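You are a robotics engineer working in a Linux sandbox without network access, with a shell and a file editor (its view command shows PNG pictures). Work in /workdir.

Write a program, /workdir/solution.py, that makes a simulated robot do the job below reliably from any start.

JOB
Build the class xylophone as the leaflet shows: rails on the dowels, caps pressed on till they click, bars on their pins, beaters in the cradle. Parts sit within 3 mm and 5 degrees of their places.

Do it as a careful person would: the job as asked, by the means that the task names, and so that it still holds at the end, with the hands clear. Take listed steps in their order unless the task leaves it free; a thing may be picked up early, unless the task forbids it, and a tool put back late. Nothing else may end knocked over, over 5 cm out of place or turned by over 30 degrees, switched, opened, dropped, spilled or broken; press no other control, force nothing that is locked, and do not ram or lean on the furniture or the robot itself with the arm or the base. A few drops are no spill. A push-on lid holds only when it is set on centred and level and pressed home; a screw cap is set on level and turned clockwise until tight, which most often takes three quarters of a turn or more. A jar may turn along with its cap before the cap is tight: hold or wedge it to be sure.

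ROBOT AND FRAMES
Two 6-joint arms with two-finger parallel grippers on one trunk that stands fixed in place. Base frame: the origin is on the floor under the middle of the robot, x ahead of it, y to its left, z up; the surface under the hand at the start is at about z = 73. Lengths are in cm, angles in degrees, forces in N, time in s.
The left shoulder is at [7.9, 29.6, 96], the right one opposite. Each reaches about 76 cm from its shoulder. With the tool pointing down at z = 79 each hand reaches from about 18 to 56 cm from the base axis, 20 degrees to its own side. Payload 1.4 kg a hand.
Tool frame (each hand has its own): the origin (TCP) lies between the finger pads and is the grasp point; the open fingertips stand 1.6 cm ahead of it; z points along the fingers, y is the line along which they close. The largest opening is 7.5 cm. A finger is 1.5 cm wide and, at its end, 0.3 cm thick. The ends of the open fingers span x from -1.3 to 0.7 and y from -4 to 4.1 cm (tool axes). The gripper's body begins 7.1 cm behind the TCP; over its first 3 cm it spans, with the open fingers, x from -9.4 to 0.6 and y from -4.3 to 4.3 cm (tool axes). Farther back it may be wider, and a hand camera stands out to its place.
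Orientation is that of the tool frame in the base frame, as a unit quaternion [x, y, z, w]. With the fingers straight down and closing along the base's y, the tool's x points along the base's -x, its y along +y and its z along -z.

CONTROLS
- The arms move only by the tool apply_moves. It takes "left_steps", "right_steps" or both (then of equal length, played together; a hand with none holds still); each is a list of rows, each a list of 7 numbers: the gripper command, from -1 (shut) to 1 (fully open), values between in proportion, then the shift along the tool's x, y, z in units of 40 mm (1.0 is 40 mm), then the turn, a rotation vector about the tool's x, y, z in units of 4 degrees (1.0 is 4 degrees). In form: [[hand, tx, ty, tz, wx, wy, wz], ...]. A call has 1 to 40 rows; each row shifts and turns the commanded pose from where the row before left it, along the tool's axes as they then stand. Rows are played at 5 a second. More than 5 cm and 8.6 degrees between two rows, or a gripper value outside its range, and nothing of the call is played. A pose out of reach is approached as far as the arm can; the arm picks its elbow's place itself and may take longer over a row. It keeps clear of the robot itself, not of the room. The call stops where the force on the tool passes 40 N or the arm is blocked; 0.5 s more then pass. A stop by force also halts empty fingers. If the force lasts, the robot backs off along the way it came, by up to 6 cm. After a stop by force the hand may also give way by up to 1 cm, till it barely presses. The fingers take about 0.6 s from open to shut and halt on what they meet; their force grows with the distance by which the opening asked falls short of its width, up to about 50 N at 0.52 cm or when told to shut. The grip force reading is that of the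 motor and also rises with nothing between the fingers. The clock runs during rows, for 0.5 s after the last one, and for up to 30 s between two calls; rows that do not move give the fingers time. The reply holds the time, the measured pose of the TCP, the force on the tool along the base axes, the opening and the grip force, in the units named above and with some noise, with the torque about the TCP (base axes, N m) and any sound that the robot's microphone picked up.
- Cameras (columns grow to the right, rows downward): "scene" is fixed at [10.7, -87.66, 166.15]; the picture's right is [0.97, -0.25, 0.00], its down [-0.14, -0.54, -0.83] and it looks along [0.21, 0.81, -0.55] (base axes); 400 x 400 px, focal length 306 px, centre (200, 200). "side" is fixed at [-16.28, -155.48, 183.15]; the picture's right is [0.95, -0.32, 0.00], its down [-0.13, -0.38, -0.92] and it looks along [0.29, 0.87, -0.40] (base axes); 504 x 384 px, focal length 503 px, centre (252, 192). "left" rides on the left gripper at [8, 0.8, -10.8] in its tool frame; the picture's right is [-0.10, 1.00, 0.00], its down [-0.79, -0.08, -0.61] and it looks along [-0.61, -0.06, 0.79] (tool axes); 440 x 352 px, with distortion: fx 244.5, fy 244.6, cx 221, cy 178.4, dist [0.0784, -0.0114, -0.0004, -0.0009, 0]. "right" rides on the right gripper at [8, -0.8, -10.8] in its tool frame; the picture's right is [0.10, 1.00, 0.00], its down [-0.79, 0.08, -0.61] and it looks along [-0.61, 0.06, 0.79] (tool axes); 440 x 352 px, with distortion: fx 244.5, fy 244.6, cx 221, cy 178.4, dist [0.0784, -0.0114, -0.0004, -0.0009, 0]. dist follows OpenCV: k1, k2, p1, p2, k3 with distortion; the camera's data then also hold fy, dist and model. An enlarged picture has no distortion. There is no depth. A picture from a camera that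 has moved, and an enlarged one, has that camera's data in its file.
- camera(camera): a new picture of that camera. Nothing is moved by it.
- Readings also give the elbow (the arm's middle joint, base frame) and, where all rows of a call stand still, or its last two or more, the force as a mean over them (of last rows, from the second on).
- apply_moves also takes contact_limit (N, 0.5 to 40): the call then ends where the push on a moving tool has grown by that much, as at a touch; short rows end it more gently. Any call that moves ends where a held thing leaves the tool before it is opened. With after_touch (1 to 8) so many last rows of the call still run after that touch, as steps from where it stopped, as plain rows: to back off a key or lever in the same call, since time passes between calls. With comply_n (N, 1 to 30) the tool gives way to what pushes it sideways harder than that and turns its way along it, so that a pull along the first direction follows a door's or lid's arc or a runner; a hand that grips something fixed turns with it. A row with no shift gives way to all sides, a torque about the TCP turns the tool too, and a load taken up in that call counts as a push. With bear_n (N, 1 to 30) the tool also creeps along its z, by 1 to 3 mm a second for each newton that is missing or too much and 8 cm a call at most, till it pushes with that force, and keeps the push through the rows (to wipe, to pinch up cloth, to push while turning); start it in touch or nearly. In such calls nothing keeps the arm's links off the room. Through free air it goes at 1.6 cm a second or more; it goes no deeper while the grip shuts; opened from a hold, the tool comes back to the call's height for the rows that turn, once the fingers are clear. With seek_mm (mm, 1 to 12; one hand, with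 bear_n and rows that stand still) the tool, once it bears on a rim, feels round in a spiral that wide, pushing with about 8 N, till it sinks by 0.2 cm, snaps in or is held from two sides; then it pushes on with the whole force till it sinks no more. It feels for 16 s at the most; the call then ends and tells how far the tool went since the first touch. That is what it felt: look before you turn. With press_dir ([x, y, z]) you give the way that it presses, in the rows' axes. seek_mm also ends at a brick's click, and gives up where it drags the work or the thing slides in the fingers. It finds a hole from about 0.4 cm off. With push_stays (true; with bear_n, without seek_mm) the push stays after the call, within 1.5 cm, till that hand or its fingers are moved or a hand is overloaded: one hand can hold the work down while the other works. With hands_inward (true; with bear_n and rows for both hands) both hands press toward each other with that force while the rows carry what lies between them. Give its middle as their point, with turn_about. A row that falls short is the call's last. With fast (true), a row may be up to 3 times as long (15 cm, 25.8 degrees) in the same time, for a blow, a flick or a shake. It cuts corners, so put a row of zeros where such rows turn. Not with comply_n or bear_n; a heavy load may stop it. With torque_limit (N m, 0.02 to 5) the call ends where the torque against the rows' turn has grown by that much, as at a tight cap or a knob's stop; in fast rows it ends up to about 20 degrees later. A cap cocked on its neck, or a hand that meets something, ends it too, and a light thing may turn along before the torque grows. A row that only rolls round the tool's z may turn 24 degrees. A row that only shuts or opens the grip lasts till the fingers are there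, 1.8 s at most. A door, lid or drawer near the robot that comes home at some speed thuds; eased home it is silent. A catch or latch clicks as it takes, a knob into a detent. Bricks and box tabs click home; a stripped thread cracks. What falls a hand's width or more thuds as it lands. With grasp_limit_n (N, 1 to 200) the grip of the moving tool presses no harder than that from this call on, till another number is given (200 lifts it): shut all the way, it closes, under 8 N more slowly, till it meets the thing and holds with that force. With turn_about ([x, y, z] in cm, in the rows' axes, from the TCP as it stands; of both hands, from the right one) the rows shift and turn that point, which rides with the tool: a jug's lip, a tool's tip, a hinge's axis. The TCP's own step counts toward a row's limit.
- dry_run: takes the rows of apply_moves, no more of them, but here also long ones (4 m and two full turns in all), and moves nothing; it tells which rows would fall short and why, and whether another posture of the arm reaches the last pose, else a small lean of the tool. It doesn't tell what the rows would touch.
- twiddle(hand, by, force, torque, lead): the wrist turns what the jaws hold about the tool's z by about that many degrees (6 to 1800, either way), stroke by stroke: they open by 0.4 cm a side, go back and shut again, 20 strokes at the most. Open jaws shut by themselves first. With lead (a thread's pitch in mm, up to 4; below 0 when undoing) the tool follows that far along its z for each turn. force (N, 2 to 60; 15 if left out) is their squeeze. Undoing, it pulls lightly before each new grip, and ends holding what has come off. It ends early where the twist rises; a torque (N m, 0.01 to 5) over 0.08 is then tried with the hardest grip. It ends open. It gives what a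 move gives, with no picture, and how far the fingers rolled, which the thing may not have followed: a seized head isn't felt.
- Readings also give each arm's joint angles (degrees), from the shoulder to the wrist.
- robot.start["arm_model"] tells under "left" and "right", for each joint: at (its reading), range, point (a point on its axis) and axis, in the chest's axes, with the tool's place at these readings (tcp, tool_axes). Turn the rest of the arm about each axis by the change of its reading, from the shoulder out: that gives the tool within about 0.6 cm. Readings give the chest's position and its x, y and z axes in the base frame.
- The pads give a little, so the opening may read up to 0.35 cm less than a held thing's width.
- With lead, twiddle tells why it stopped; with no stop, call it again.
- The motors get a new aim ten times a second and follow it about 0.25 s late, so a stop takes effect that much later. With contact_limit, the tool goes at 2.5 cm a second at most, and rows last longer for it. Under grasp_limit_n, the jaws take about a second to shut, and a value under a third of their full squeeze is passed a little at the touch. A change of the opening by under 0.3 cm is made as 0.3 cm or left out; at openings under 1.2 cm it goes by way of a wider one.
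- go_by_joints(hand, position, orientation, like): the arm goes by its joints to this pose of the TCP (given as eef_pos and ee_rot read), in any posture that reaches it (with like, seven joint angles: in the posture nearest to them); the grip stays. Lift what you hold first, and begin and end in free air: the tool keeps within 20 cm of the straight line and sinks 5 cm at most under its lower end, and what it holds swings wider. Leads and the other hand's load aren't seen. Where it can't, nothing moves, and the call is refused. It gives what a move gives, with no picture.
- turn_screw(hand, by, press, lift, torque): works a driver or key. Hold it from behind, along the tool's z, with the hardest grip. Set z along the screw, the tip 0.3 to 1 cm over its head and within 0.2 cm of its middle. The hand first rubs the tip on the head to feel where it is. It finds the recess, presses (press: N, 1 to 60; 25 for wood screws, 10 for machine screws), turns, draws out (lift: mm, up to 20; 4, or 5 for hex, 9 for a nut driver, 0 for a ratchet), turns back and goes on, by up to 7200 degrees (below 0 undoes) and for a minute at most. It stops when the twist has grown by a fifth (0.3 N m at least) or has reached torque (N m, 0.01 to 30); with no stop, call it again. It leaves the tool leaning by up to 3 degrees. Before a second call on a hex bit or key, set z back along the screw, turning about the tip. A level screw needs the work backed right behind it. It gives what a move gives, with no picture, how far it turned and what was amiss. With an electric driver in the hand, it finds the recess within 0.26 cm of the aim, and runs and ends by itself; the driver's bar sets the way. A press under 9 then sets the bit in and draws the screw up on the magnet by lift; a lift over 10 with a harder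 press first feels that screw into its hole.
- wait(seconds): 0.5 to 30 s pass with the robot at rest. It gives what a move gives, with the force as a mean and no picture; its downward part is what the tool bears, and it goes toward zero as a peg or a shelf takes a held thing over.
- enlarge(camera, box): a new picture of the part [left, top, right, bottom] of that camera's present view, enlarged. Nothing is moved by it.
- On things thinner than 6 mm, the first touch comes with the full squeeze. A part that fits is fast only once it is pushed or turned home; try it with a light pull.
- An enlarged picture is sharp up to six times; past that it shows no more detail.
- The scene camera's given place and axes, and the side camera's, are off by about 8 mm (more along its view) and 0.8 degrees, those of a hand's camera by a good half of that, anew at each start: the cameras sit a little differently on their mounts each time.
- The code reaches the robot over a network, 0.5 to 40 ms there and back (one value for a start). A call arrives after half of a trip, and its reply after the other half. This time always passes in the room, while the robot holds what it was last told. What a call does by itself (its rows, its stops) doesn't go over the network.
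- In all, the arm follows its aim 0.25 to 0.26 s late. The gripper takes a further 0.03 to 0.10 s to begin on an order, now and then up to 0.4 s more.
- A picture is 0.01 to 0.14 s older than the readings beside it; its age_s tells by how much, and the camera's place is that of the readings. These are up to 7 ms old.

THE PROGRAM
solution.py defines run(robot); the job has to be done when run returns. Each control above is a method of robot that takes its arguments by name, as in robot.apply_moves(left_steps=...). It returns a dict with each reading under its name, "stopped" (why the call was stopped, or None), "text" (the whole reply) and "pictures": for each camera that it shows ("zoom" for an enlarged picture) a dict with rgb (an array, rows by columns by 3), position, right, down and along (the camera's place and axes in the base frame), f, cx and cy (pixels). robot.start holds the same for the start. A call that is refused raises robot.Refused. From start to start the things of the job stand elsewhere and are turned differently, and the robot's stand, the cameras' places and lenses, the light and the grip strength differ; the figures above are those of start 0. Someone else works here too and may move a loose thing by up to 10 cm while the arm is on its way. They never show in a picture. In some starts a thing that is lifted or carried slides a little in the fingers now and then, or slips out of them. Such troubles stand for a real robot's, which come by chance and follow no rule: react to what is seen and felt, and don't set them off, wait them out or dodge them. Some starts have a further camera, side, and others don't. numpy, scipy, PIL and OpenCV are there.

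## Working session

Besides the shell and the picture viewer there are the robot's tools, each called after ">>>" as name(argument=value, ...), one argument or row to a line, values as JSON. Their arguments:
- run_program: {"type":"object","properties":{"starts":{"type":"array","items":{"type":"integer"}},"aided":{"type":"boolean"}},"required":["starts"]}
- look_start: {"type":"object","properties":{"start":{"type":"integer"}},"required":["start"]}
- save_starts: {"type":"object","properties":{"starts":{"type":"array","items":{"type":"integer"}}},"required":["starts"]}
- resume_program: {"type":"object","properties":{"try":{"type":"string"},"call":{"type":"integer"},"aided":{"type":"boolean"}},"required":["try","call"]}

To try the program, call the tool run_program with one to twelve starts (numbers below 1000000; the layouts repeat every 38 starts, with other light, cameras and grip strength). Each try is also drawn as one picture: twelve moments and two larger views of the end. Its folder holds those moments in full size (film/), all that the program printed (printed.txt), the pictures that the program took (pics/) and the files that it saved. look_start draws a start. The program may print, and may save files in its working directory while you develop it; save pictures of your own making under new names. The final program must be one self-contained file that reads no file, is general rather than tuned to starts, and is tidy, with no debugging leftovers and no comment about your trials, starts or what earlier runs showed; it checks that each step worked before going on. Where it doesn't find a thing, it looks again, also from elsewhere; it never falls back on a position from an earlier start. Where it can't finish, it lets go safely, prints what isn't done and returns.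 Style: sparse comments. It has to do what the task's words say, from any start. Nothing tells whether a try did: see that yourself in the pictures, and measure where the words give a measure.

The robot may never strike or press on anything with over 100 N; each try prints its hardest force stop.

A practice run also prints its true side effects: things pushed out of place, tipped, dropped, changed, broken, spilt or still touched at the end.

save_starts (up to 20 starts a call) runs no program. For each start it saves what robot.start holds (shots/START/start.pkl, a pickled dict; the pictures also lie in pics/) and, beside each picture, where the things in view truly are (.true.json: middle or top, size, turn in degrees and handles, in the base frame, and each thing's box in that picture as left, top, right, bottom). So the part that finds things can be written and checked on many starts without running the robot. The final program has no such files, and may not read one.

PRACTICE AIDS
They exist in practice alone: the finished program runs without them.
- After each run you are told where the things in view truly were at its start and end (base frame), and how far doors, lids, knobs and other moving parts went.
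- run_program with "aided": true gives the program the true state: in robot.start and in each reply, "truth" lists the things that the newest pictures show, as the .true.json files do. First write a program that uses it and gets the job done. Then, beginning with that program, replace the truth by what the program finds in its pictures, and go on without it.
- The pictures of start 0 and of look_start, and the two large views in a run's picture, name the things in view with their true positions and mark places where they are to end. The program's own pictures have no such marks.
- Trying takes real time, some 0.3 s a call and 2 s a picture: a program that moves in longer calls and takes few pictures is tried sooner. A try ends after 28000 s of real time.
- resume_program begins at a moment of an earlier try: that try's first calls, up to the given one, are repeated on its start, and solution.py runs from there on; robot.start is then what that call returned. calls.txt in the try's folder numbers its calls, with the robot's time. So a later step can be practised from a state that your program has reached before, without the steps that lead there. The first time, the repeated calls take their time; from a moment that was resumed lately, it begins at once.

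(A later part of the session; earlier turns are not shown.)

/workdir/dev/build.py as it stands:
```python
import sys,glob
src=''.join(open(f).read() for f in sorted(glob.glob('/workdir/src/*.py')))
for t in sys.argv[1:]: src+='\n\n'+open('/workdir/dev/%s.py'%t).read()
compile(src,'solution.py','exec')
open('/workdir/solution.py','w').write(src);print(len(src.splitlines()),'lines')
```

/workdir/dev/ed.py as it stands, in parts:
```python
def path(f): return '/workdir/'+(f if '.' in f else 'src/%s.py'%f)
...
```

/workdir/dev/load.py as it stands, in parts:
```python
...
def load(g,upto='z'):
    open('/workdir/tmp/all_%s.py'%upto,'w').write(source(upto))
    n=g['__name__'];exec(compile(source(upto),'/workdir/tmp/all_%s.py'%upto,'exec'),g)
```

>>> run_program(
  starts=[442,458,459,460,462,464,466,468,470,472,474,479],
)

```text
start 442: the program ran to its end; ended at 1148 s after 1016 calls; force stops 0; side effects: none; picture: runs/032_start442/film.png
truly, at the start (base frame, cm): pinned felt rail middle [30.3, 4.0, 75.7], turned -90.0 degrees; pinned felt rail middle [26.3, -7.4, 74.5], turned 88.0 degrees; red note bar middle [51.7, -21.6, 74.7], turned -90.0 degrees; orange note bar middle [35.8, 41.0, 74.7], turned -8.0 degrees; yellow note bar middle [51.7, -31.4, 74.7], turned -90.0 degrees; green note bar middle [51.7, 24.7, 74.7], turned -90.0 degrees; teal note bar middle [51.7, -16.7, 74.7], turned -90.0 degrees; blue note bar middle [51.7, 39.4, 74.7], turned -90.0 degrees; purple note bar middle [51.7, -26.5, 74.7], turned -90.0 degrees; pink note bar middle [58.5, 29.3, 74.7], turned -88.0 degrees; xylophone beater middle [49.9, 44.2, 76.1], turned 91.0 degrees; xylophone beater middle [49.8, -36.2, 76.1], turned 91.0 degrees; black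 dowel cap middle [42.7, 35.5, 75.0], turned -161.0 degrees; black dowel cap middle [47.0, 31.1, 75.0], turned 7.0 degrees; black dowel cap middle [35.2, -28.5, 75.0], turned -91.0 degrees; black dowel cap middle [33.9, -17.9, 75.0], turned 109.0 degrees
truly, at the end (base frame, cm): pinned felt rail middle [57.1, 4.1, 79.7], turned -94.0 degrees; pinned felt rail middle [49.1, 4.1, 79.7], turned -87.0 degrees; red note bar middle [53.2, 15.4, 80.2], turned 90.0 degrees; orange note bar middle [53.2, 12.2, 80.2], turned -90.0 degrees; yellow note bar middle [53.2, 8.9, 80.2], turned 89.0 degrees; green note bar middle [53.1, 5.8, 80.2], turned -90.0 degrees; teal note bar middle [53.1, 2.6, 80.2], turned -90.0 degrees; blue note bar middle [53.1, -0.6, 80.2], turned -90.0 degrees; purple note bar middle [53.1, -3.8, 80.2], turned -90.0 degrees; pink note bar middle [53.1, -7.2, 80.2], turned 90.0 degrees; xylophone beater middle [42.9, 3.0, 76.9], turned 0.0 degrees; xylophone beater middle [39.6, 3.0, 76.9], turned 0.0 degrees; black dowel cap middle [58.1, 19.7, 80.2], turned 82.0 degrees; black dowel cap middle [48.1, 19.7, 80.2], turned 24.0 degrees; black dowel cap middle [50.1, -11.7, 80.2], turned 20.0 degrees; black dowel cap middle [56.1, -11.7, 80.2], turned 134.0 degrees

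start 458: the program ran to its end; ended at 1144 s after 1016 calls; force stops 0; side effects: none; picture: runs/032_start458/film.png
truly, at the start (base frame, cm): pinned felt rail middle [35.3, -1.0, 75.7], turned -90.0 degrees; pinned felt rail middle [39.3, -1.0, 75.7], turned -90.0 degrees; red note bar middle [56.7, -26.6, 74.7], turned -90.0 degrees; orange note bar middle [51.3, 28.8, 74.7], turned 89.0 degrees; yellow note bar middle [56.7, -36.4, 74.7], turned -90.0 degrees; green note bar middle [56.7, 19.7, 74.7], turned -90.0 degrees; teal note bar middle [60.3, -22.4, 74.7], turned 91.0 degrees; blue note bar middle [56.7, 34.4, 74.7], turned -90.0 degrees; purple note bar middle [56.7, -31.5, 74.7], turned -90.0 degrees; pink note bar middle [50.9, 23.8, 74.7], turned -86.0 degrees; xylophone beater middle [54.9, 39.2, 76.1], turned 91.0 degrees; xylophone beater middle [54.8, -41.2, 76.1], turned 91.0 degrees; black dowel cap middle [37.2, 19.8, 75.0], turned 145.0 degrees; black dowel cap middle [42.4, 24.8, 75.0], turned 105.0 degrees; black dowel cap middle [44.4, -35.1, 75.0], turned -9.0 degrees; black dowel cap middle [47.5, -32.0, 75.0], turned -96.0 degrees
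truly, at the end (base frame, cm): pinned felt rail middle [54.2, -0.9, 79.7], turned -86.0 degrees; pinned felt rail middle [62.2, -0.9, 79.7], turned -93.0 degrees; red note bar middle [58.1, 10.4, 80.2], turned 90.0 degrees; orange note bar middle [58.3, 7.1, 80.2], turned 88.0 degrees; yellow note bar middle [58.2, 3.9, 80.2], turned -92.0 degrees; green note bar middle [58.1, 0.7, 80.2], turned -91.0 degrees; teal note bar middle [58.2, -2.4, 80.2], turned 89.0 degrees; blue note bar middle [58.3, -5.6, 80.2], turned 90.0 degrees; purple note bar middle [58.3, -8.8, 80.2], turned -90.0 degrees; pink note bar middle [58.3, -12.1, 80.2], turned 90.0 degrees; xylophone beater middle [48.0, -1.9, 76.9], turned 1.0 degrees; xylophone beater middle [44.6, -2.1, 76.9], turned 0.0 degrees; black dowel cap middle [53.2, 14.7, 80.2], turned 22.0 degrees; black dowel cap middle [63.1, 14.7, 80.2], turned 135.0 degrees

start 459: the program ran to its end; ended at 1107 s after 1052 calls; force stops 0; side effects: none; picture: runs/032_start459/film.png
truly, at the start (base frame, cm): pinned felt rail middle [25.3, -6.0, 75.7], turned -90.0 degrees; pinned felt rail middle [29.3, -6.0, 75.7], turned -90.0 degrees; red note bar middle [38.3, -30.6, 74.7], turned 90.0 degrees; orange note bar middle [46.7, 24.5, 74.7], turned -90.0 degrees; yellow note bar middle [47.1, -39.3, 74.7], turned -110.0 degrees; green note bar middle [46.7, 14.7, 74.7], turned -90.0 degrees; teal note bar middle [46.7, -26.7, 74.7], turned -90.0 degrees; blue note bar middle [46.7, 29.4, 74.7], turned -90.0 degrees; purple note bar middle [30.7, -41.3, 74.7], turned -6.0 degrees; pink note bar middle [46.7, 19.6, 74.7], turned -90.0 degrees; xylophone beater middle [44.9, 34.2, 76.1], turned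 91.0 degrees; xylophone beater middle [44.8, -46.2, 76.1], turned 91.0 degrees; black dowel cap middle [29.1, 27.0, 75.0], turned 144.0 degrees; black dowel cap middle [37.7, 29.4, 75.0], turned -103.0 degrees; black dowel cap middle [25.7, -30.7, 75.0], turned 47.0 degrees; black dowel cap middle [34.7, -38.6, 75.0], turned -180.0 degrees
truly, at the end (base frame, cm): pinned felt rail middle [44.1, -5.9, 79.7], turned -87.0 degrees; pinned felt rail middle [52.1, -5.9, 79.7], turned -94.0 degrees; red note bar middle [48.2, 5.4, 80.2], turned 90.0 degrees; orange note bar middle [48.2, 2.2, 80.2], turned -90.0 degrees; yellow note bar middle [48.2, -1.1, 80.2], turned -92.0 degrees; green note bar middle [48.2, -4.2, 80.2], turned -90.0 degrees; teal note bar middle [48.2, -7.4, 80.2], turned -90.0 degrees; blue note bar middle [48.2, -10.6, 80.2], turned 90.0 degrees; purple note bar middle [48.2, -13.8, 80.2], turned 90.0 degrees; pink note bar middle [48.2, -17.1, 80.2], turned -90.0 degrees; xylophone beater middle [37.8, -7.0, 76.9], turned 0.0 degrees; xylophone beater middle [34.8, -6.9, 76.9], turned 180.0 degrees; black dowel cap middle [43.2, 9.7, 80.2], turned 173.0 degrees; black dowel cap middle [53.1, 9.7, 80.2], turned -117.0 degrees; black power lead middle [61.1, -44.2, 73.3]; black power plug middle [59.0, -33.0, 73.6], turned 0.0 degrees

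start 460: the program ran to its end; ended at 1070 s after 1003 calls; force stops 0; side effects: none; picture: runs/032_start460/film.png
truly, at the start (base frame, cm): pinned felt rail middle [25.3, -11.0, 75.7], turned -90.0 degrees; pinned felt rail middle [29.5, -6.5, 75.7], turned -91.0 degrees; red note bar middle [46.7, -36.6, 74.7], turned -90.0 degrees; orange note bar middle [37.4, 18.6, 74.7], turned 91.0 degrees; yellow note bar middle [51.1, -46.4, 74.7], turned -91.0 degrees; green note bar middle [46.7, 9.7, 74.7], turned -90.0 degrees; teal note bar middle [46.7, -31.7, 74.7], turned -90.0 degrees; blue note bar middle [46.7, 24.4, 74.7], turned -90.0 degrees; purple note bar middle [29.8, -42.2, 74.7], turned -111.0 degrees; pink note bar middle [46.7, 14.6, 74.7], turned -90.0 degrees; xylophone beater middle [44.9, 29.2, 76.1], turned 91.0 degrees; xylophone beater middle [44.8, -51.2, 76.1], turned 91.0 degrees; black dowel cap middle [36.9, 25.6, 75.0], turned -146.0 degrees; black dowel cap middle [26.8, -32.9, 75.0], turned -61.0 degrees; black dowel cap middle [30.3, -48.1, 75.0], turned -44.0 degrees; xylophone work board middle [39.6, -11.0, 74.8], turned -90.0 degrees
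truly, at the end (base frame, cm): pinned felt rail middle [44.1, -10.9, 79.7], turned -87.0 degrees; pinned felt rail middle [52.1, -10.9, 79.7], turned -94.0 degrees; red note bar middle [48.1, 0.4, 80.2], turned -90.0 degrees; orange note bar middle [48.3, -2.8, 80.2], turned 90.0 degrees; yellow note bar middle [48.3, -6.1, 80.2], turned -91.0 degrees; green note bar middle [48.1, -9.2, 80.2], turned -90.0 degrees; teal note bar middle [48.3, -12.4, 80.2], turned -90.0 degrees; blue note bar middle [48.0, -15.6, 80.2], turned -90.0 degrees; purple note bar middle [48.2, -18.8, 80.2], turned -90.0 degrees; pink note bar middle [48.2, -22.1, 80.2], turned -90.0 degrees; xylophone beater middle [37.8, -12.0, 76.9], turned 0.0 degrees; xylophone beater middle [34.6, -12.0, 76.9], turned 0.0 degrees; black dowel cap middle [53.1, 4.7, 80.2], turned -88.0 degrees; black power plug middle [59.0, -38.0, 73.6], turned 0.0 degrees; black power lead middle [61.1, -49.2, 73.3]; black power plug middle [63.2, -38.0, 73.6], turned 0.0 degrees

start 462: the program ran to its end; ended at 1108 s after 1014 calls; force stops 0; side effects: none; picture: runs/032_start462/film.png
truly, at the start (base frame, cm): pinned felt rail middle [25.3, 4.0, 75.7], turned -90.0 degrees; pinned felt rail middle [29.3, 4.0, 75.7], turned -90.0 degrees; red note bar middle [46.7, -21.6, 74.7], turned -90.0 degrees; orange note bar middle [46.7, 34.5, 74.7], turned -90.0 degrees; yellow note bar middle [46.7, -31.4, 74.7], turned -90.0 degrees; green note bar middle [46.7, 24.7, 74.7], turned -90.0 degrees; teal note bar middle [46.7, -16.7, 74.7], turned -90.0 degrees; blue note bar middle [46.7, 39.4, 74.7], turned -90.0 degrees; purple note bar middle [46.7, -26.5, 74.7], turned -90.0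 degrees; pink note bar middle [46.7, 29.6, 74.7], turned -90.0 degrees; xylophone beater middle [44.9, 44.2, 76.1], turned 91.0 degrees; xylophone beater middle [44.9, -36.2, 76.1], turned 91.0 degrees; black dowel cap middle [24.0, 29.8, 75.0], turned 171.0 degrees; black dowel cap middle [29.7, 26.1, 75.0], turned 5.0 degrees; black dowel cap middle [33.6, -30.4, 75.0], turned 11.0 degrees; xylophone work board middle [39.6, 4.0, 74.8], turned -90.0 degrees
truly, at the end (base frame, cm): pinned felt rail middle [44.1, 4.0, 79.7], turned -87.0 degrees; pinned felt rail middle [52.1, 4.0, 79.7], turned -94.0 degrees; red note bar middle [48.2, 15.3, 80.2], turned 90.0 degrees; orange note bar middle [48.3, 12.1, 80.2], turned -91.0 degrees; yellow note bar middle [48.2, 8.8, 80.2], turned -89.0 degrees; green note bar middle [48.3, 5.7, 80.2], turned -91.0 degrees; teal note bar middle [48.0, 2.5, 80.2], turned -90.0 degrees; blue note bar middle [48.2, -0.7, 80.2], turned -90.0 degrees; purple note bar middle [48.0, -3.9, 80.2], turned -92.0 degrees; pink note bar middle [48.2, -7.3, 80.2], turned -90.0 degrees; xylophone beater middle [37.9, 3.0, 76.9], turned 0.0 degrees; xylophone beater middle [34.7, 3.1, 76.9], turned 0.0 degrees; black dowel cap middle [43.1, 19.7, 80.2], turned 146.0 degrees; black dowel cap middle [53.1, 19.7, 80.2], turned -52.0 degrees; purple patch lead middle [61.1, 43.0, 73.3]; black power lead middle [61.1, -34.1, 73.3]

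start 464: the program ran to its end; ended at 1034 s after 941 calls; force stops 0; side effects: none; picture: runs/032_start464/film.png
truly, at the start (base frame, cm): pinned felt rail middle [25.3, -1.0, 75.7], turned -90.0 degrees; pinned felt rail middle [29.3, -1.0, 75.7], turned -90.0 degrees; red note bar middle [46.7, -26.6, 74.7], turned -90.0 degrees; orange note bar middle [46.7, 29.5, 74.7], turned -90.0 degrees; yellow note bar middle [46.7, -36.4, 74.7], turned -90.0 degrees; green note bar middle [46.7, 19.7, 74.7], turned -90.0 degrees; teal note bar middle [46.7, -21.7, 74.7], turned -90.0 degrees; blue note bar middle [46.7, 34.4, 74.7], turned -90.0 degrees; purple note bar middle [46.7, -31.5, 74.7], turned -90.0 degrees; pink note bar middle [29.0, 23.1, 74.7], turned -30.0 degrees; xylophone beater middle [44.9, 39.2, 76.1], turned 91.0 degrees; xylophone beater middle [44.9, -41.2, 76.1], turned 91.0 degrees; black dowel cap middle [30.3, 35.2, 75.0], turned 80.0 degrees; black dowel cap middle [21.5, 6.4, 73.8], turned 99.0 degrees; black dowel cap middle [28.8, -27.0, 75.0], turned 66.0 degrees; xylophone work board middle [39.6, -1.0, 74.8], turned -90.0 degrees
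truly, at the end (base frame, cm): pinned felt rail middle [44.1, -0.9, 79.7], turned -86.0 degrees; pinned felt rail middle [52.1, -0.9, 79.7], turned -94.0 degrees; red note bar middle [48.1, 10.3, 80.2], turned -90.0 degrees; orange note bar middle [48.2, 7.2, 80.2], turned -90.0 degrees; yellow note bar middle [48.1, 3.9, 80.2], turned -91.0 degrees; green note bar middle [48.2, 0.8, 80.2], turned -90.0 degrees; teal note bar middle [48.2, -2.4, 80.2], turned -90.0 degrees; blue note bar middle [48.1, -5.6, 80.2], turned -90.0 degrees; purple note bar middle [48.2, -8.8, 80.2], turned -90.0 degrees; pink note bar middle [48.2, -12.1, 80.2], turned -90.0 degrees; xylophone beater middle [37.9, -1.8, 76.9], turned 0.0 degrees; xylophone beater middle [34.7, -2.0, 76.9], turned 0.0 degrees; black dowel cap middle [53.1, 14.7, 80.2], turned 47.0 degrees; black power lead middle [61.1, -39.1, 73.3]; purple patch lead middle [61.1, 38.0, 73.3]; black power plug middle [59.0, -27.9, 73.6], turned 0.0 degrees

start 466: the program ran to its end; ended at 1083 s after 975 calls; force stops 0; side effects: none; picture: runs/032_start466/film.png
truly, at the start (base frame, cm): pinned felt rail middle [20.3, -1.0, 75.7], turned -90.0 degrees; pinned felt rail middle [24.3, -1.0, 75.7], turned -90.0 degrees; red note bar middle [41.7, -26.6, 74.7], turned -90.0 degrees; orange note bar middle [41.7, 29.5, 74.7], turned -90.0 degrees; yellow note bar middle [41.7, -36.4, 74.7], turned -90.0 degrees; green note bar middle [41.7, 19.7, 74.7], turned -90.0 degrees; teal note bar middle [41.7, -21.7, 74.7], turned -90.0 degrees; blue note bar middle [41.7, 34.4, 74.7], turned -90.0 degrees; purple note bar middle [41.7, -31.5, 74.7], turned -90.0 degrees; pink note bar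 middle [41.7, 24.6, 74.7], turned -90.0 degrees; xylophone beater middle [39.9, 39.2, 76.1], turned 91.0 degrees; xylophone beater middle [39.8, -41.2, 76.1], turned 91.0 degrees; black dowel cap middle [27.0, 36.1, 75.0], turned 2.0 degrees; black dowel cap middle [30.3, 33.5, 75.0], turned 170.0 degrees; xylophone sound box middle [38.9, -1.0, 77.3], turned -90.0 degrees; xylophone work board middle [34.6, -1.0, 74.8], turned -90.0 degrees
truly, at the end (base frame, cm): pinned felt rail middle [47.1, -0.9, 79.7], turned -94.0 degrees; pinned felt rail middle [39.1, -0.9, 79.7], turned -87.0 degrees; red note bar middle [43.2, 10.4, 80.2], turned -90.0 degrees; orange note bar middle [43.2, 7.2, 80.2], turned -90.0 degrees; yellow note bar middle [43.2, 3.9, 80.2], turned -90.0 degrees; green note bar middle [43.2, 0.8, 80.2], turned -90.0 degrees; teal note bar middle [43.2, -2.5, 80.2], turned -90.0 degrees; blue note bar middle [43.1, -5.6, 80.2], turned -90.0 degrees; purple note bar middle [43.2, -8.9, 80.2], turned -92.0 degrees; pink note bar middle [43.0, -12.1, 80.2], turned -90.0 degrees; xylophone beater middle [32.9, -2.0, 76.9], turned 0.0 degrees; xylophone beater middle [29.7, -2.0, 76.9], turned 0.0 degrees; black dowel cap middle [40.0, -16.6, 80.2], turned -163.0 degrees; black dowel cap middle [48.1, 14.7, 80.2], turned 162.0 degrees; black power lead middle [56.1, -39.2, 73.3]; purple patch lead middle [56.1, 38.0, 73.3]

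start 468: the program ran to its end; ended at 1075 s after 969 calls; force stops 0; side effects: none; picture: runs/032_start468/film.png
truly, at the start (base frame, cm): pinned felt rail middle [25.3, -1.0, 75.7], turned -90.0 degrees; pinned felt rail middle [29.1, 13.9, 75.7], turned -89.0 degrees; red note bar middle [46.7, -26.6, 74.7], turned -90.0 degrees; orange note bar middle [46.7, 29.5, 74.7], turned -90.0 degrees; yellow note bar middle [46.7, -36.4, 74.7], turned -90.0 degrees; green note bar middle [46.7, 19.7, 74.7], turned -90.0 degrees; teal note bar middle [46.7, -21.7, 74.7], turned -90.0 degrees; blue note bar middle [46.7, 34.4, 74.7], turned -90.0 degrees; purple note bar middle [32.1, -32.0, 74.7], turned -95.0 degrees; pink note bar middle [46.7, 24.6, 74.7], turned -90.0 degrees; xylophone beater middle [44.9, 39.2, 76.1], turned 91.0 degrees; xylophone beater middle [44.9, -41.2, 76.1], turned 91.0 degrees; black dowel cap middle [31.9, 37.5, 75.0], turned -96.0 degrees; black dowel cap middle [21.9, -9.6, 73.8], turned -24.0 degrees; black dowel cap middle [31.5, -27.0, 75.0], turned -114.0 degrees; black dowel cap middle [25.9, -28.0, 75.0], turned -165.0 degrees
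truly, at the end (base frame, cm): pinned felt rail middle [44.1, -0.9, 79.7], turned -87.0 degrees; pinned felt rail middle [52.1, -0.9, 79.7], turned -94.0 degrees; red note bar middle [48.1, 10.4, 80.2], turned -90.0 degrees; orange note bar middle [48.2, 7.2, 80.2], turned -90.0 degrees; yellow note bar middle [48.2, 4.0, 80.2], turned -90.0 degrees; green note bar middle [48.1, 0.8, 80.2], turned -90.0 degrees; teal note bar middle [48.1, -2.4, 80.2], turned -90.0 degrees; blue note bar middle [48.1, -5.6, 80.2], turned -90.0 degrees; purple note bar middle [48.0, -8.8, 80.2], turned -90.0 degrees; pink note bar middle [47.9, -12.2, 80.2], turned 90.0 degrees; xylophone beater middle [37.9, -1.9, 76.9], turned 0.0 degrees; xylophone beater middle [34.7, -1.9, 76.9], turned 0.0 degrees; black dowel cap middle [53.1, 14.7, 80.2], turned -102.0 degrees; black power lead middle [61.1, -39.1, 73.3]; purple patch lead middle [61.1, 38.0, 73.3]; black power plug middle [59.0, -27.9, 73.6], turned 0.0 degrees

start 470: the program ran to its end; ended at 1033 s after 917 calls; force stops 0; side effects: none; picture: runs/032_start470/film.png
truly, at the start (base frame, cm): pinned felt rail middle [35.3, -6.0, 75.7], turned -90.0 degrees; pinned felt rail middle [39.3, -6.0, 75.7], turned -90.0 degrees; red note bar middle [56.1, -32.3, 74.7], turned 85.0 degrees; orange note bar middle [56.7, 24.5, 74.7], turned -90.0 degrees; yellow note bar middle [56.7, -41.4, 74.7], turned -90.0 degrees; green note bar middle [56.7, 14.7, 74.7], turned -90.0 degrees; teal note bar middle [56.7, -26.7, 74.7], turned -90.0 degrees; blue note bar middle [56.7, 29.4, 74.7], turned -90.0 degrees; purple note bar middle [37.2, -36.9, 74.7], turned 19.0 degrees; pink note bar middle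 [56.7, 19.6, 74.7], turned -90.0 degrees; xylophone beater middle [54.9, 34.2, 76.1], turned 91.0 degrees; xylophone beater middle [54.8, -46.2, 76.1], turned 91.0 degrees; black dowel cap middle [46.0, 15.3, 75.0], turned 109.0 degrees; black dowel cap middle [39.2, 23.6, 75.0], turned 115.0 degrees; black dowel cap middle [44.4, -37.9, 75.0], turned -35.0 degrees; black dowel cap middle [64.3, -50.2, 73.8], turned 153.0 degrees
truly, at the end (base frame, cm): pinned felt rail middle [62.1, -6.0, 79.7], turned -93.0 degrees; pinned felt rail middle [54.1, -5.9, 79.7], turned -86.0 degrees; red note bar middle [58.1, 5.3, 80.2], turned 89.0 degrees; orange note bar middle [58.2, 2.1, 80.2], turned -91.0 degrees; yellow note bar middle [58.1, -1.1, 80.2], turned -91.0 degrees; green note bar middle [58.2, -4.3, 80.2], turned -91.0 degrees; teal note bar middle [58.2, -7.5, 80.2], turned -91.0 degrees; blue note bar middle [58.2, -10.7, 80.2], turned -91.0 degrees; purple note bar middle [58.1, -13.9, 80.2], turned 89.0 degrees; pink note bar middle [58.2, -17.2, 80.2], turned 90.0 degrees; xylophone beater middle [47.9, -6.9, 76.9], turned 0.0 degrees; xylophone beater middle [44.8, -6.9, 76.9], turned 0.0 degrees; black dowel cap middle [53.2, 9.7, 80.2], turned -163.0 degrees; black dowel cap middle [63.1, 9.7, 80.2], turned 82.0 degrees

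start 472: the program ran to its end; ended at 1547 s after 1344 calls; force stops 0; side effects: none; picture: runs/032_start472/film.png
truly, at the start (base frame, cm): pinned felt rail middle [33.7, -17.3, 75.7], turned -91.0 degrees; pinned felt rail middle [39.3, -11.0, 75.7], turned -90.0 degrees; red note bar middle [56.7, -36.6, 74.7], turned -90.0 degrees; orange note bar middle [34.5, 15.7, 74.7], turned 179.0 degrees; yellow note bar middle [56.7, -46.4, 74.7], turned -90.0 degrees; green note bar middle [56.7, 9.7, 74.7], turned -90.0 degrees; teal note bar middle [56.7, -31.7, 74.7], turned -90.0 degrees; blue note bar middle [56.7, 24.4, 74.7], turned -90.0 degrees; purple note bar middle [56.7, -41.5, 74.7], turned -90.0 degrees; pink note bar middle [54.5, 16.3, 74.7], turned 87.0 degrees; xylophone beater middle [54.9, 29.2, 76.1], turned 90.0 degrees; xylophone beater middle [54.8, -51.2, 76.1], turned 90.0 degrees; black dowel cap middle [44.6, 24.6, 75.0], turned -156.0 degrees; black dowel cap middle [45.7, 18.6, 75.0], turned 143.0 degrees; black dowel cap middle [33.7, -36.7, 75.0], turned -23.0 degrees; black dowel cap middle [41.2, -31.5, 75.0], turned -176.0 degrees
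truly, at the end (base frame, cm): pinned felt rail middle [54.2, -11.0, 79.7], turned -86.0 degrees; pinned felt rail middle [62.2, -11.1, 79.7], turned -93.0 degrees; red note bar middle [58.1, 0.1, 80.2], turned -91.0 degrees; orange note bar middle [58.3, -3.0, 80.2], turned 90.0 degrees; yellow note bar middle [58.3, -6.2, 80.2], turned -90.0 degrees; green note bar middle [58.3, -9.4, 80.2], turned -91.0 degrees; teal note bar middle [58.3, -12.6, 80.2], turned -90.0 degrees; blue note bar middle [58.3, -15.7, 80.2], turned -90.0 degrees; purple note bar middle [58.3, -18.9, 80.2], turned -90.0 degrees; pink note bar middle [58.3, -22.3, 80.2], turned 90.0 degrees; xylophone beater middle [47.9, -12.1, 76.9], turned 0.0 degrees; xylophone beater middle [44.7, -12.1, 76.9], turned 0.0 degrees; black dowel cap middle [63.1, 4.6, 80.2], turned 161.0 degrees; black dowel cap middle [53.2, 4.6, 80.2], turned 68.0 degrees

start 474: the program ran to its end; ended at 1107 s after 965 calls; force stops 0; side effects: none; picture: runs/032_start474/film.png
truly, at the start (base frame, cm): pinned felt rail middle [29.5, 3.4, 75.7], turned -85.0 degrees; pinned felt rail middle [34.3, -6.0, 75.7], turned -90.0 degrees; red note bar middle [51.7, -31.6, 74.7], turned -90.0 degrees; orange note bar middle [49.1, 24.0, 74.7], turned 94.0 degrees; yellow note bar middle [51.7, -41.4, 74.7], turned -90.0 degrees; green note bar middle [51.7, 14.7, 74.7], turned -90.0 degrees; teal note bar middle [34.4, -33.8, 74.7], turned -85.0 degrees; blue note bar middle [57.3, 29.6, 74.7], turned 83.0 degrees; purple note bar middle [59.0, -36.4, 74.7], turned 100.0 degrees; pink note bar middle [51.7, 19.6, 74.7], turned -90.0 degrees; xylophone beater middle [49.9, 34.2, 76.1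], turned 91.0 degrees; xylophone beater middle [49.8, -46.2, 76.1], turned 91.0 degrees; black dowel cap middle [37.8, 24.1, 75.0], turned 122.0 degrees; black dowel cap middle [38.9, 30.6, 75.0], turned 113.0 degrees; black dowel cap middle [33.0, -27.4, 75.0], turned -56.0 degrees; black dowel cap middle [57.0, -50.1, 73.8], turned 30.0 degrees
truly, at the end (base frame, cm): pinned felt rail middle [49.1, -6.0, 79.7], turned -86.0 degrees; pinned felt rail middle [57.1, -6.0, 79.7], turned -93.0 degrees; red note bar middle [53.1, 5.3, 80.2], turned -90.0 degrees; orange note bar middle [52.9, 2.0, 80.2], turned 89.0 degrees; yellow note bar middle [53.1, -1.2, 80.2], turned -92.0 degrees; green note bar middle [53.2, -4.3, 80.2], turned -90.0 degrees; teal note bar middle [53.1, -7.5, 80.2], turned -90.0 degrees; blue note bar middle [53.0, -10.7, 80.2], turned 90.0 degrees; purple note bar middle [53.1, -13.9, 80.2], turned 90.0 degrees; pink note bar middle [53.0, -17.3, 80.2], turned -90.0 degrees; xylophone beater middle [42.9, -7.0, 76.9], turned 0.0 degrees; xylophone beater middle [39.8, -7.1, 76.9], turned 180.0 degrees; black dowel cap middle [48.1, 9.7, 80.2], turned 20.0 degrees; black dowel cap middle [58.1, 9.6, 80.2], turned 110.0 degrees; black power plug middle [64.0, -33.0, 73.6], turned 0.0 degrees; black power lead middle [66.1, -44.2, 73.3]

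start 479: the program ran to its end; ended at 1066 s after 991 calls; force stops 0; side effects: none; picture: runs/032_start479/film.png
truly, at the start (base frame, cm): pinned felt rail middle [30.3, -11.0, 75.7], turned -90.0 degrees; pinned felt rail middle [34.3, -11.0, 75.7], turned -90.0 degrees; red note bar middle [51.7, -36.6, 74.7], turned -90.0 degrees; orange note bar middle [51.7, 19.5, 74.7], turned -90.0 degrees; yellow note bar middle [51.7, -46.4, 74.7], turned -90.0 degrees; green note bar middle [51.7, 9.7, 74.7], turned -90.0 degrees; teal note bar middle [34.0, -35.7, 74.7], turned 61.0 degrees; blue note bar middle [51.7, 24.4, 74.7], turned -90.0 degrees; purple note bar middle [51.7, -41.5, 74.7], turned -90.0 degrees; pink note bar middle [51.7, 14.6, 74.7], turned -90.0 degrees; xylophone beater middle [49.9, 29.2, 76.1], turned 91.0 degrees; xylophone beater middle [49.8, -51.2, 76.1], turned 91.0 degrees; black dowel cap middle [32.9, 22.7, 75.0], turned -91.0 degrees; black dowel cap middle [29.2, 15.7, 75.0], turned -163.0 degrees; black dowel cap middle [35.1, -47.8, 75.0], turned -68.0 degrees; black dowel cap middle [38.4, -45.3, 75.0], turned 179.0 degrees
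truly, at the end (base frame, cm): pinned felt rail middle [49.1, -11.0, 79.7], turned -87.0 degrees; pinned felt rail middle [57.0, -11.0, 79.7], turned -94.0 degrees; red note bar middle [53.0, 0.2, 80.2], turned -92.0 degrees; orange note bar middle [53.1, -2.9, 80.2], turned -90.0 degrees; yellow note bar middle [53.1, -6.2, 80.2], turned -92.0 degrees; green note bar middle [53.1, -9.3, 80.2], turned -90.0 degrees; teal note bar middle [53.2, -12.4, 80.2], turned 90.0 degrees; blue note bar middle [53.2, -15.6, 80.2], turned 90.0 degrees; purple note bar middle [53.1, -18.8, 80.2], turned -90.0 degrees; pink note bar middle [53.1, -22.2, 80.2], turned 90.0 degrees; xylophone beater middle [42.8, -11.9, 76.9], turned 0.0 degrees; xylophone beater middle [39.6, -12.1, 76.9], turned 180.0 degrees; black dowel cap middle [58.1, 4.6, 80.2], turned -158.0 degrees; black dowel cap middle [48.2, 4.6, 80.2], turned -72.0 degrees; black power plug middle [64.0, -38.0, 73.6], turned 0.0 degrees; black power lead middle [66.1, -49.2, 73.3]
```

```bash
cd /workdir && cut -d' ' -f4- runs/032_start472/calls.txt | sort | uniq -c | sort -rn | head; cat runs/032_*/printed.txt | head; ls runs/032_start472/film | tail -4; python3 - <<'E'
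import glob,json,os,numpy as np,cv2
ims=[]
for d in sorted(glob.glob('/workdir/runs/032_*')):
    fs=sorted(glob.glob(d+'/pics/*_zoom.png'),key=lambda f:int(os.path.basename(f).split('_')[0]))
    wide=[f for f in fs if json.load(open(f[:-3]+'json'))['f']<300]
    im=cv2.imread(wide[-1]);im=np.hstack([cv2.imread(wide[-9])[:270],im[:270]])
    cv2.putText(im,d[-3:],(4,20),0,.7,(0,255,255),2);ims.append(cv2.resize(im,None,fx=.72,fy=.72,interpolation=cv2.INTER_AREA))
cv2.imwrite('/workdir/tmp/end032.jpg',np.vstack([np.hstack(ims[i:i+2]) for i in range(0,12,2)]))
E
```

```text
    738 apply_moves
    326 enlarge
    192 wait
     88 go_by_joints
08_929s.png
09_1086s.png
10_1338s.png
11_1547s.png
```

View /workdir/tmp/end032.jpg

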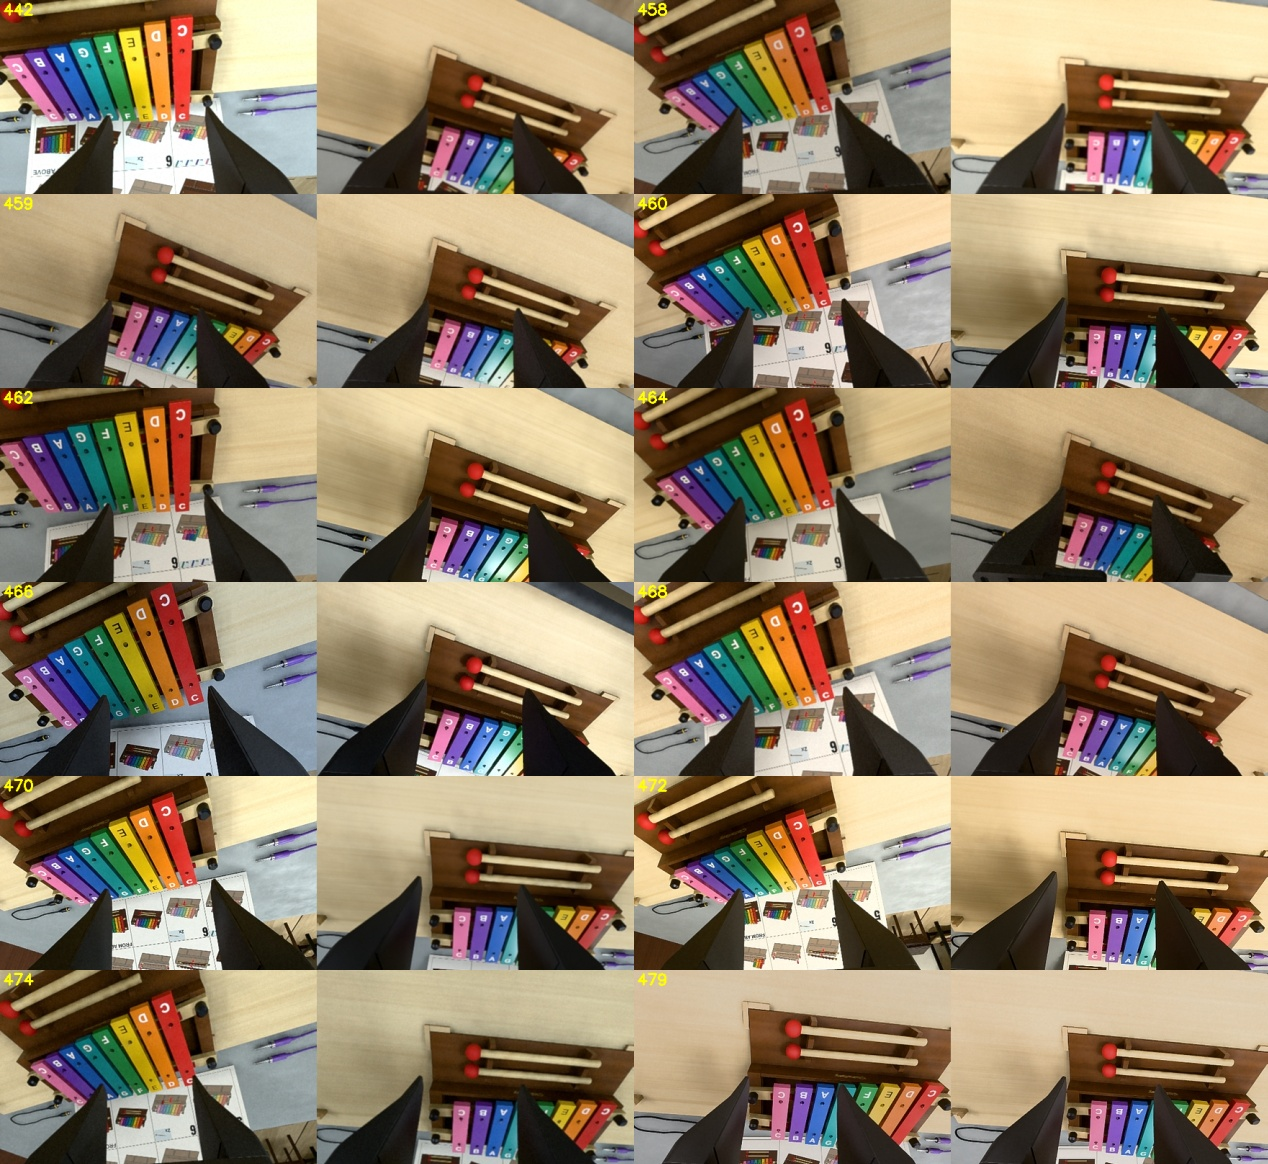

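```bash
cd /workdir && ls runs/032_start472 | head; cat > dev/t3.py <<'E'
import glob,json,os,sys,numpy as np,cv2
B={442:(48.9,4),458:(53.9,-1),459:(43.9,-6),460:(43.9,-11),462:(43.9,4),464:(43.9,-1),466:(38.9,-1),468:(43.9,-1),470:(53.9,-6),472:(53.9,-11),474:(48.9,-6),479:(48.9,-11)}
cols=[]
for d in sorted(glob.glob('/workdir/runs/032_*')):
    k=int(d[-3:]);bx,by=B[k]
    fs=sorted(glob.glob(d+'/pics/*_zoom.png'),key=lambda f:int(os.path.basename(f).split('_')[0]))
    wide=[(f,j) for f in fs[-110:] for j in [json.load(open(f[:-3]+'json'))] if j['f']<300]
    col=[]
    for end in (1,-1):
        P=np.array([bx+4.24,by+end*15.7,80.0]);best=None
        for f,j in wide:
            q=np.array([j['right'],j['down'],j['along']])@(P-j['position']);uv=j['f']*q[:2]/q[2]+(j['cx'],j['cy'])
            c=np.hypot(uv[0]-220,uv[1]-110)+3*q[2]
            if best is None or c<best[0]: best=c,f,uv
        im=cv2.imread(best[1]);col.append(cv2.getRectSubPix(im,(210,190),tuple(map(float,best[2]))))
    im=np.hstack(col);cv2.putText(im,str(k),(4,20),0,.7,(0,255,255),2);cols.append(im)
cv2.imwrite('/workdir/tmp/caps032.jpg',np.vstack([np.hstack(cols[i:i+3]) for i in range(0,12,3)]))
E
python3 dev/t3.py
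```

```text
calls.txt
film
film.png
pics
printed.txt
solution.py
```

View /workdir/tmp/caps032.jpg

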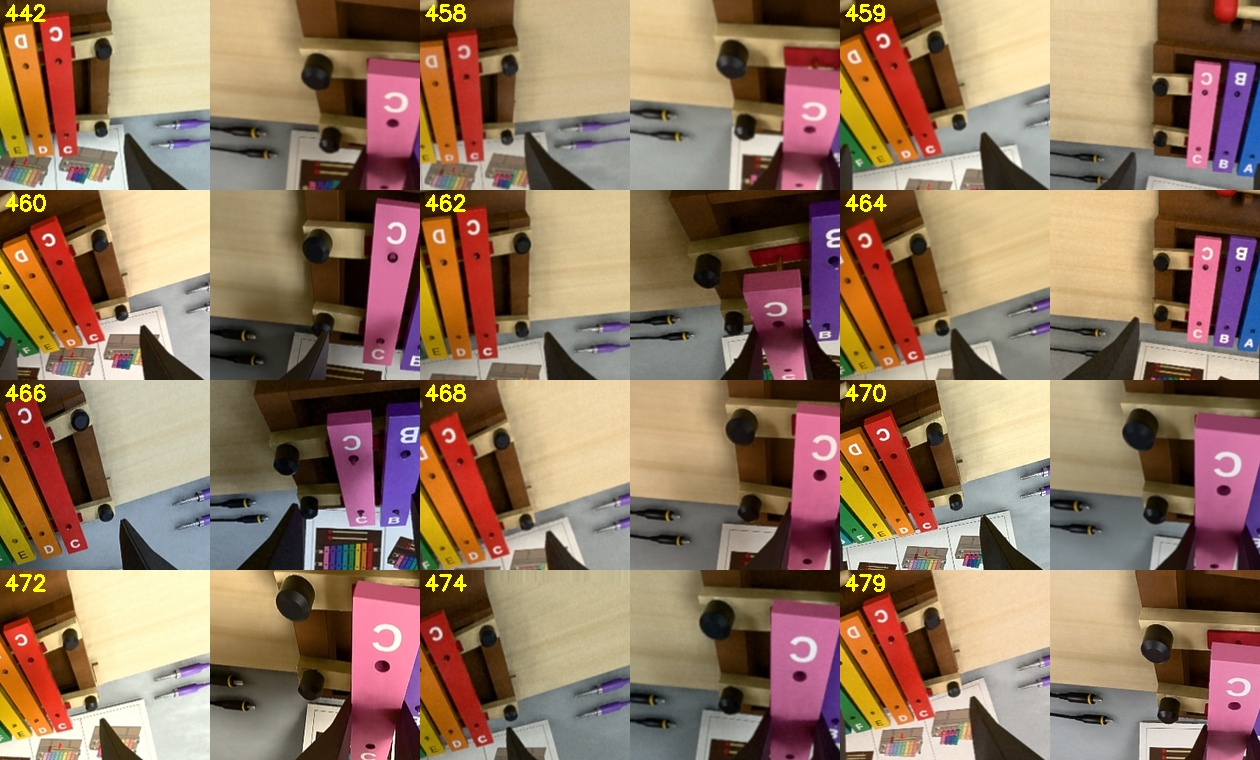

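```bash
cd /workdir && cat > dev/t4.py <<'E'
import glob,json,os,sys,numpy as np,cv2
d=glob.glob('/workdir/runs/'+sys.argv[1]+'*')[0];a,b,n=map(int,sys.argv[2:5])
calls=[int(l.split()[0]) for l in open(d+'/calls.txt') if 'enlarge' in l]
fs=sorted(glob.glob(d+'/pics/*_zoom.png'),key=lambda f:int(os.path.basename(f).split('_')[0]))
wide=[(c,f) for c,f in zip(calls,fs) if a<=c<=b and json.load(open(f[:-3]+'json'))['f']<300]
wide=[wide[i] for i in np.unique(np.linspace(0,len(wide)-1,n).round().astype(int))];ims=[]
for c,f in wide:
    im=cv2.resize(cv2.imread(f)[:290],None,fx=.41,fy=.41,interpolation=cv2.INTER_AREA);cv2.putText(im,str(c),(2,14),0,.5,(0,255,255),2);ims.append(im)
ims+=[0*ims[0]]*(-len(ims)%7)
cv2.imwrite('/workdir/tmp/seq.jpg',np.vstack([np.hstack(ims[i:i+7]) for i in range(0,len(ims),7)]))
E
python3 dev/t4.py 032_start472 50 1344 56
```

```text
(no output)
```

View /workdir/tmp/seq.jpg

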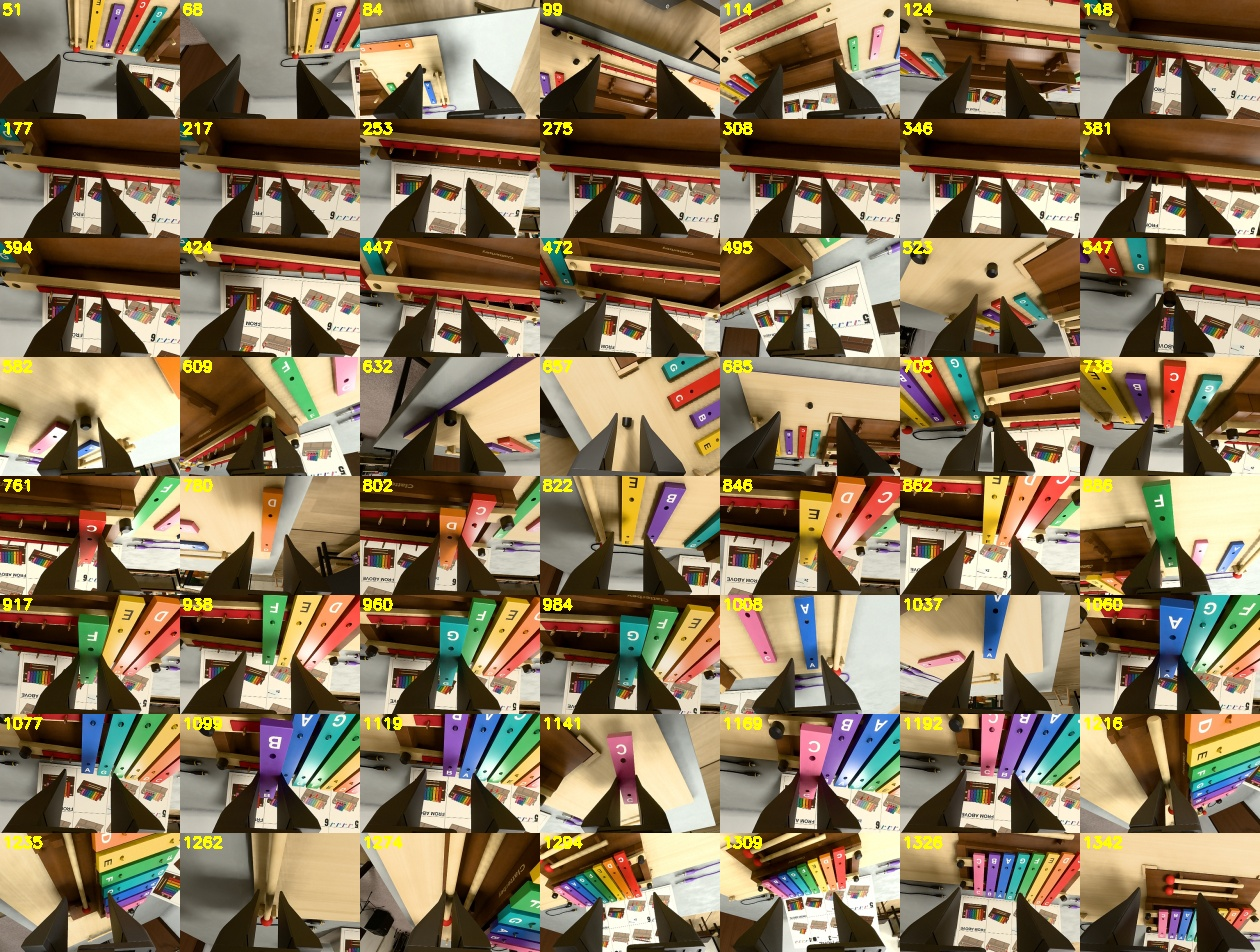

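```bash
cd /workdir && python3 dev/build.py dbg
```

```text
2024 lines
```

>>> run_program(
  starts=[472],
)

```text
start 472: the program ran to its end; ended at 1172 s after 1010 calls; force stops 0; side effects: none; picture: runs/033_start472/film.png
truly, at the start (base frame, cm): pinned felt rail middle [33.7, -17.3, 75.7], turned -91.0 degrees; pinned felt rail middle [39.3, -11.0, 75.7], turned -90.0 degrees; red note bar middle [56.7, -36.6, 74.7], turned -90.0 degrees; orange note bar middle [34.5, 15.7, 74.7], turned 179.0 degrees; yellow note bar middle [56.7, -46.4, 74.7], turned -90.0 degrees; green note bar middle [56.7, 9.7, 74.7], turned -90.0 degrees; teal note bar middle [56.7, -31.7, 74.7], turned -90.0 degrees; blue note bar middle [56.7, 24.4, 74.7], turned -90.0 degrees; purple note bar middle [56.7, -41.5, 74.7], turned -90.0 degrees; pink note bar middle [54.5, 16.3, 74.7], turned 87.0 degrees; xylophone beater middle [54.9, 29.2, 76.1], turned 90.0 degrees; xylophone beater middle [54.8, -51.2, 76.1], turned 90.0 degrees; black dowel cap middle [44.6, 24.6, 75.0], turned -156.0 degrees; black dowel cap middle [45.7, 18.6, 75.0], turned 143.0 degrees; black dowel cap middle [33.7, -36.7, 75.0], turned -23.0 degrees; black dowel cap middle [41.2, -31.5, 75.0], turned -176.0 degrees
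truly, at the end (base frame, cm): pinned felt rail middle [54.1, -11.0, 79.7], turned -87.0 degrees; pinned felt rail middle [62.1, -11.0, 79.7], turned -94.0 degrees; red note bar middle [58.2, 0.3, 80.2], turned -91.0 degrees; orange note bar middle [58.1, -2.9, 80.2], turned 89.0 degrees; yellow note bar middle [58.1, -6.1, 80.2], turned -90.0 degrees; green note bar middle [58.2, -9.3, 80.2], turned -91.0 degrees; teal note bar middle [57.9, -12.6, 80.2], turned -90.0 degrees; blue note bar middle [58.0, -15.7, 80.2], turned -91.0 degrees; purple note bar middle [58.0, -18.9, 80.2], turned -91.0 degrees; pink note bar middle [57.9, -22.3, 80.2], turned 90.0 degrees; xylophone beater middle [47.9, -12.1, 76.9], turned 0.0 degrees; xylophone beater middle [44.6, -12.2, 76.9], turned 0.0 degrees; black dowel cap middle [63.1, 4.6, 80.2], turned 180.0 degrees; black dowel cap middle [53.2, 4.6, 80.2], turned 31.0 degrees
rai@88 rai@130 [136 rail has moved] cap@208 [248 stopped in row 5 (left hand): arm was blocked;] cap@251 cap@302 cap@346 red@391 ora@434 yel@493 gre@537 set0 tea@644 blu@687 set0 pur@759 pin@803 set0 bea@872 bea@914 | looks 13 real 1111
```

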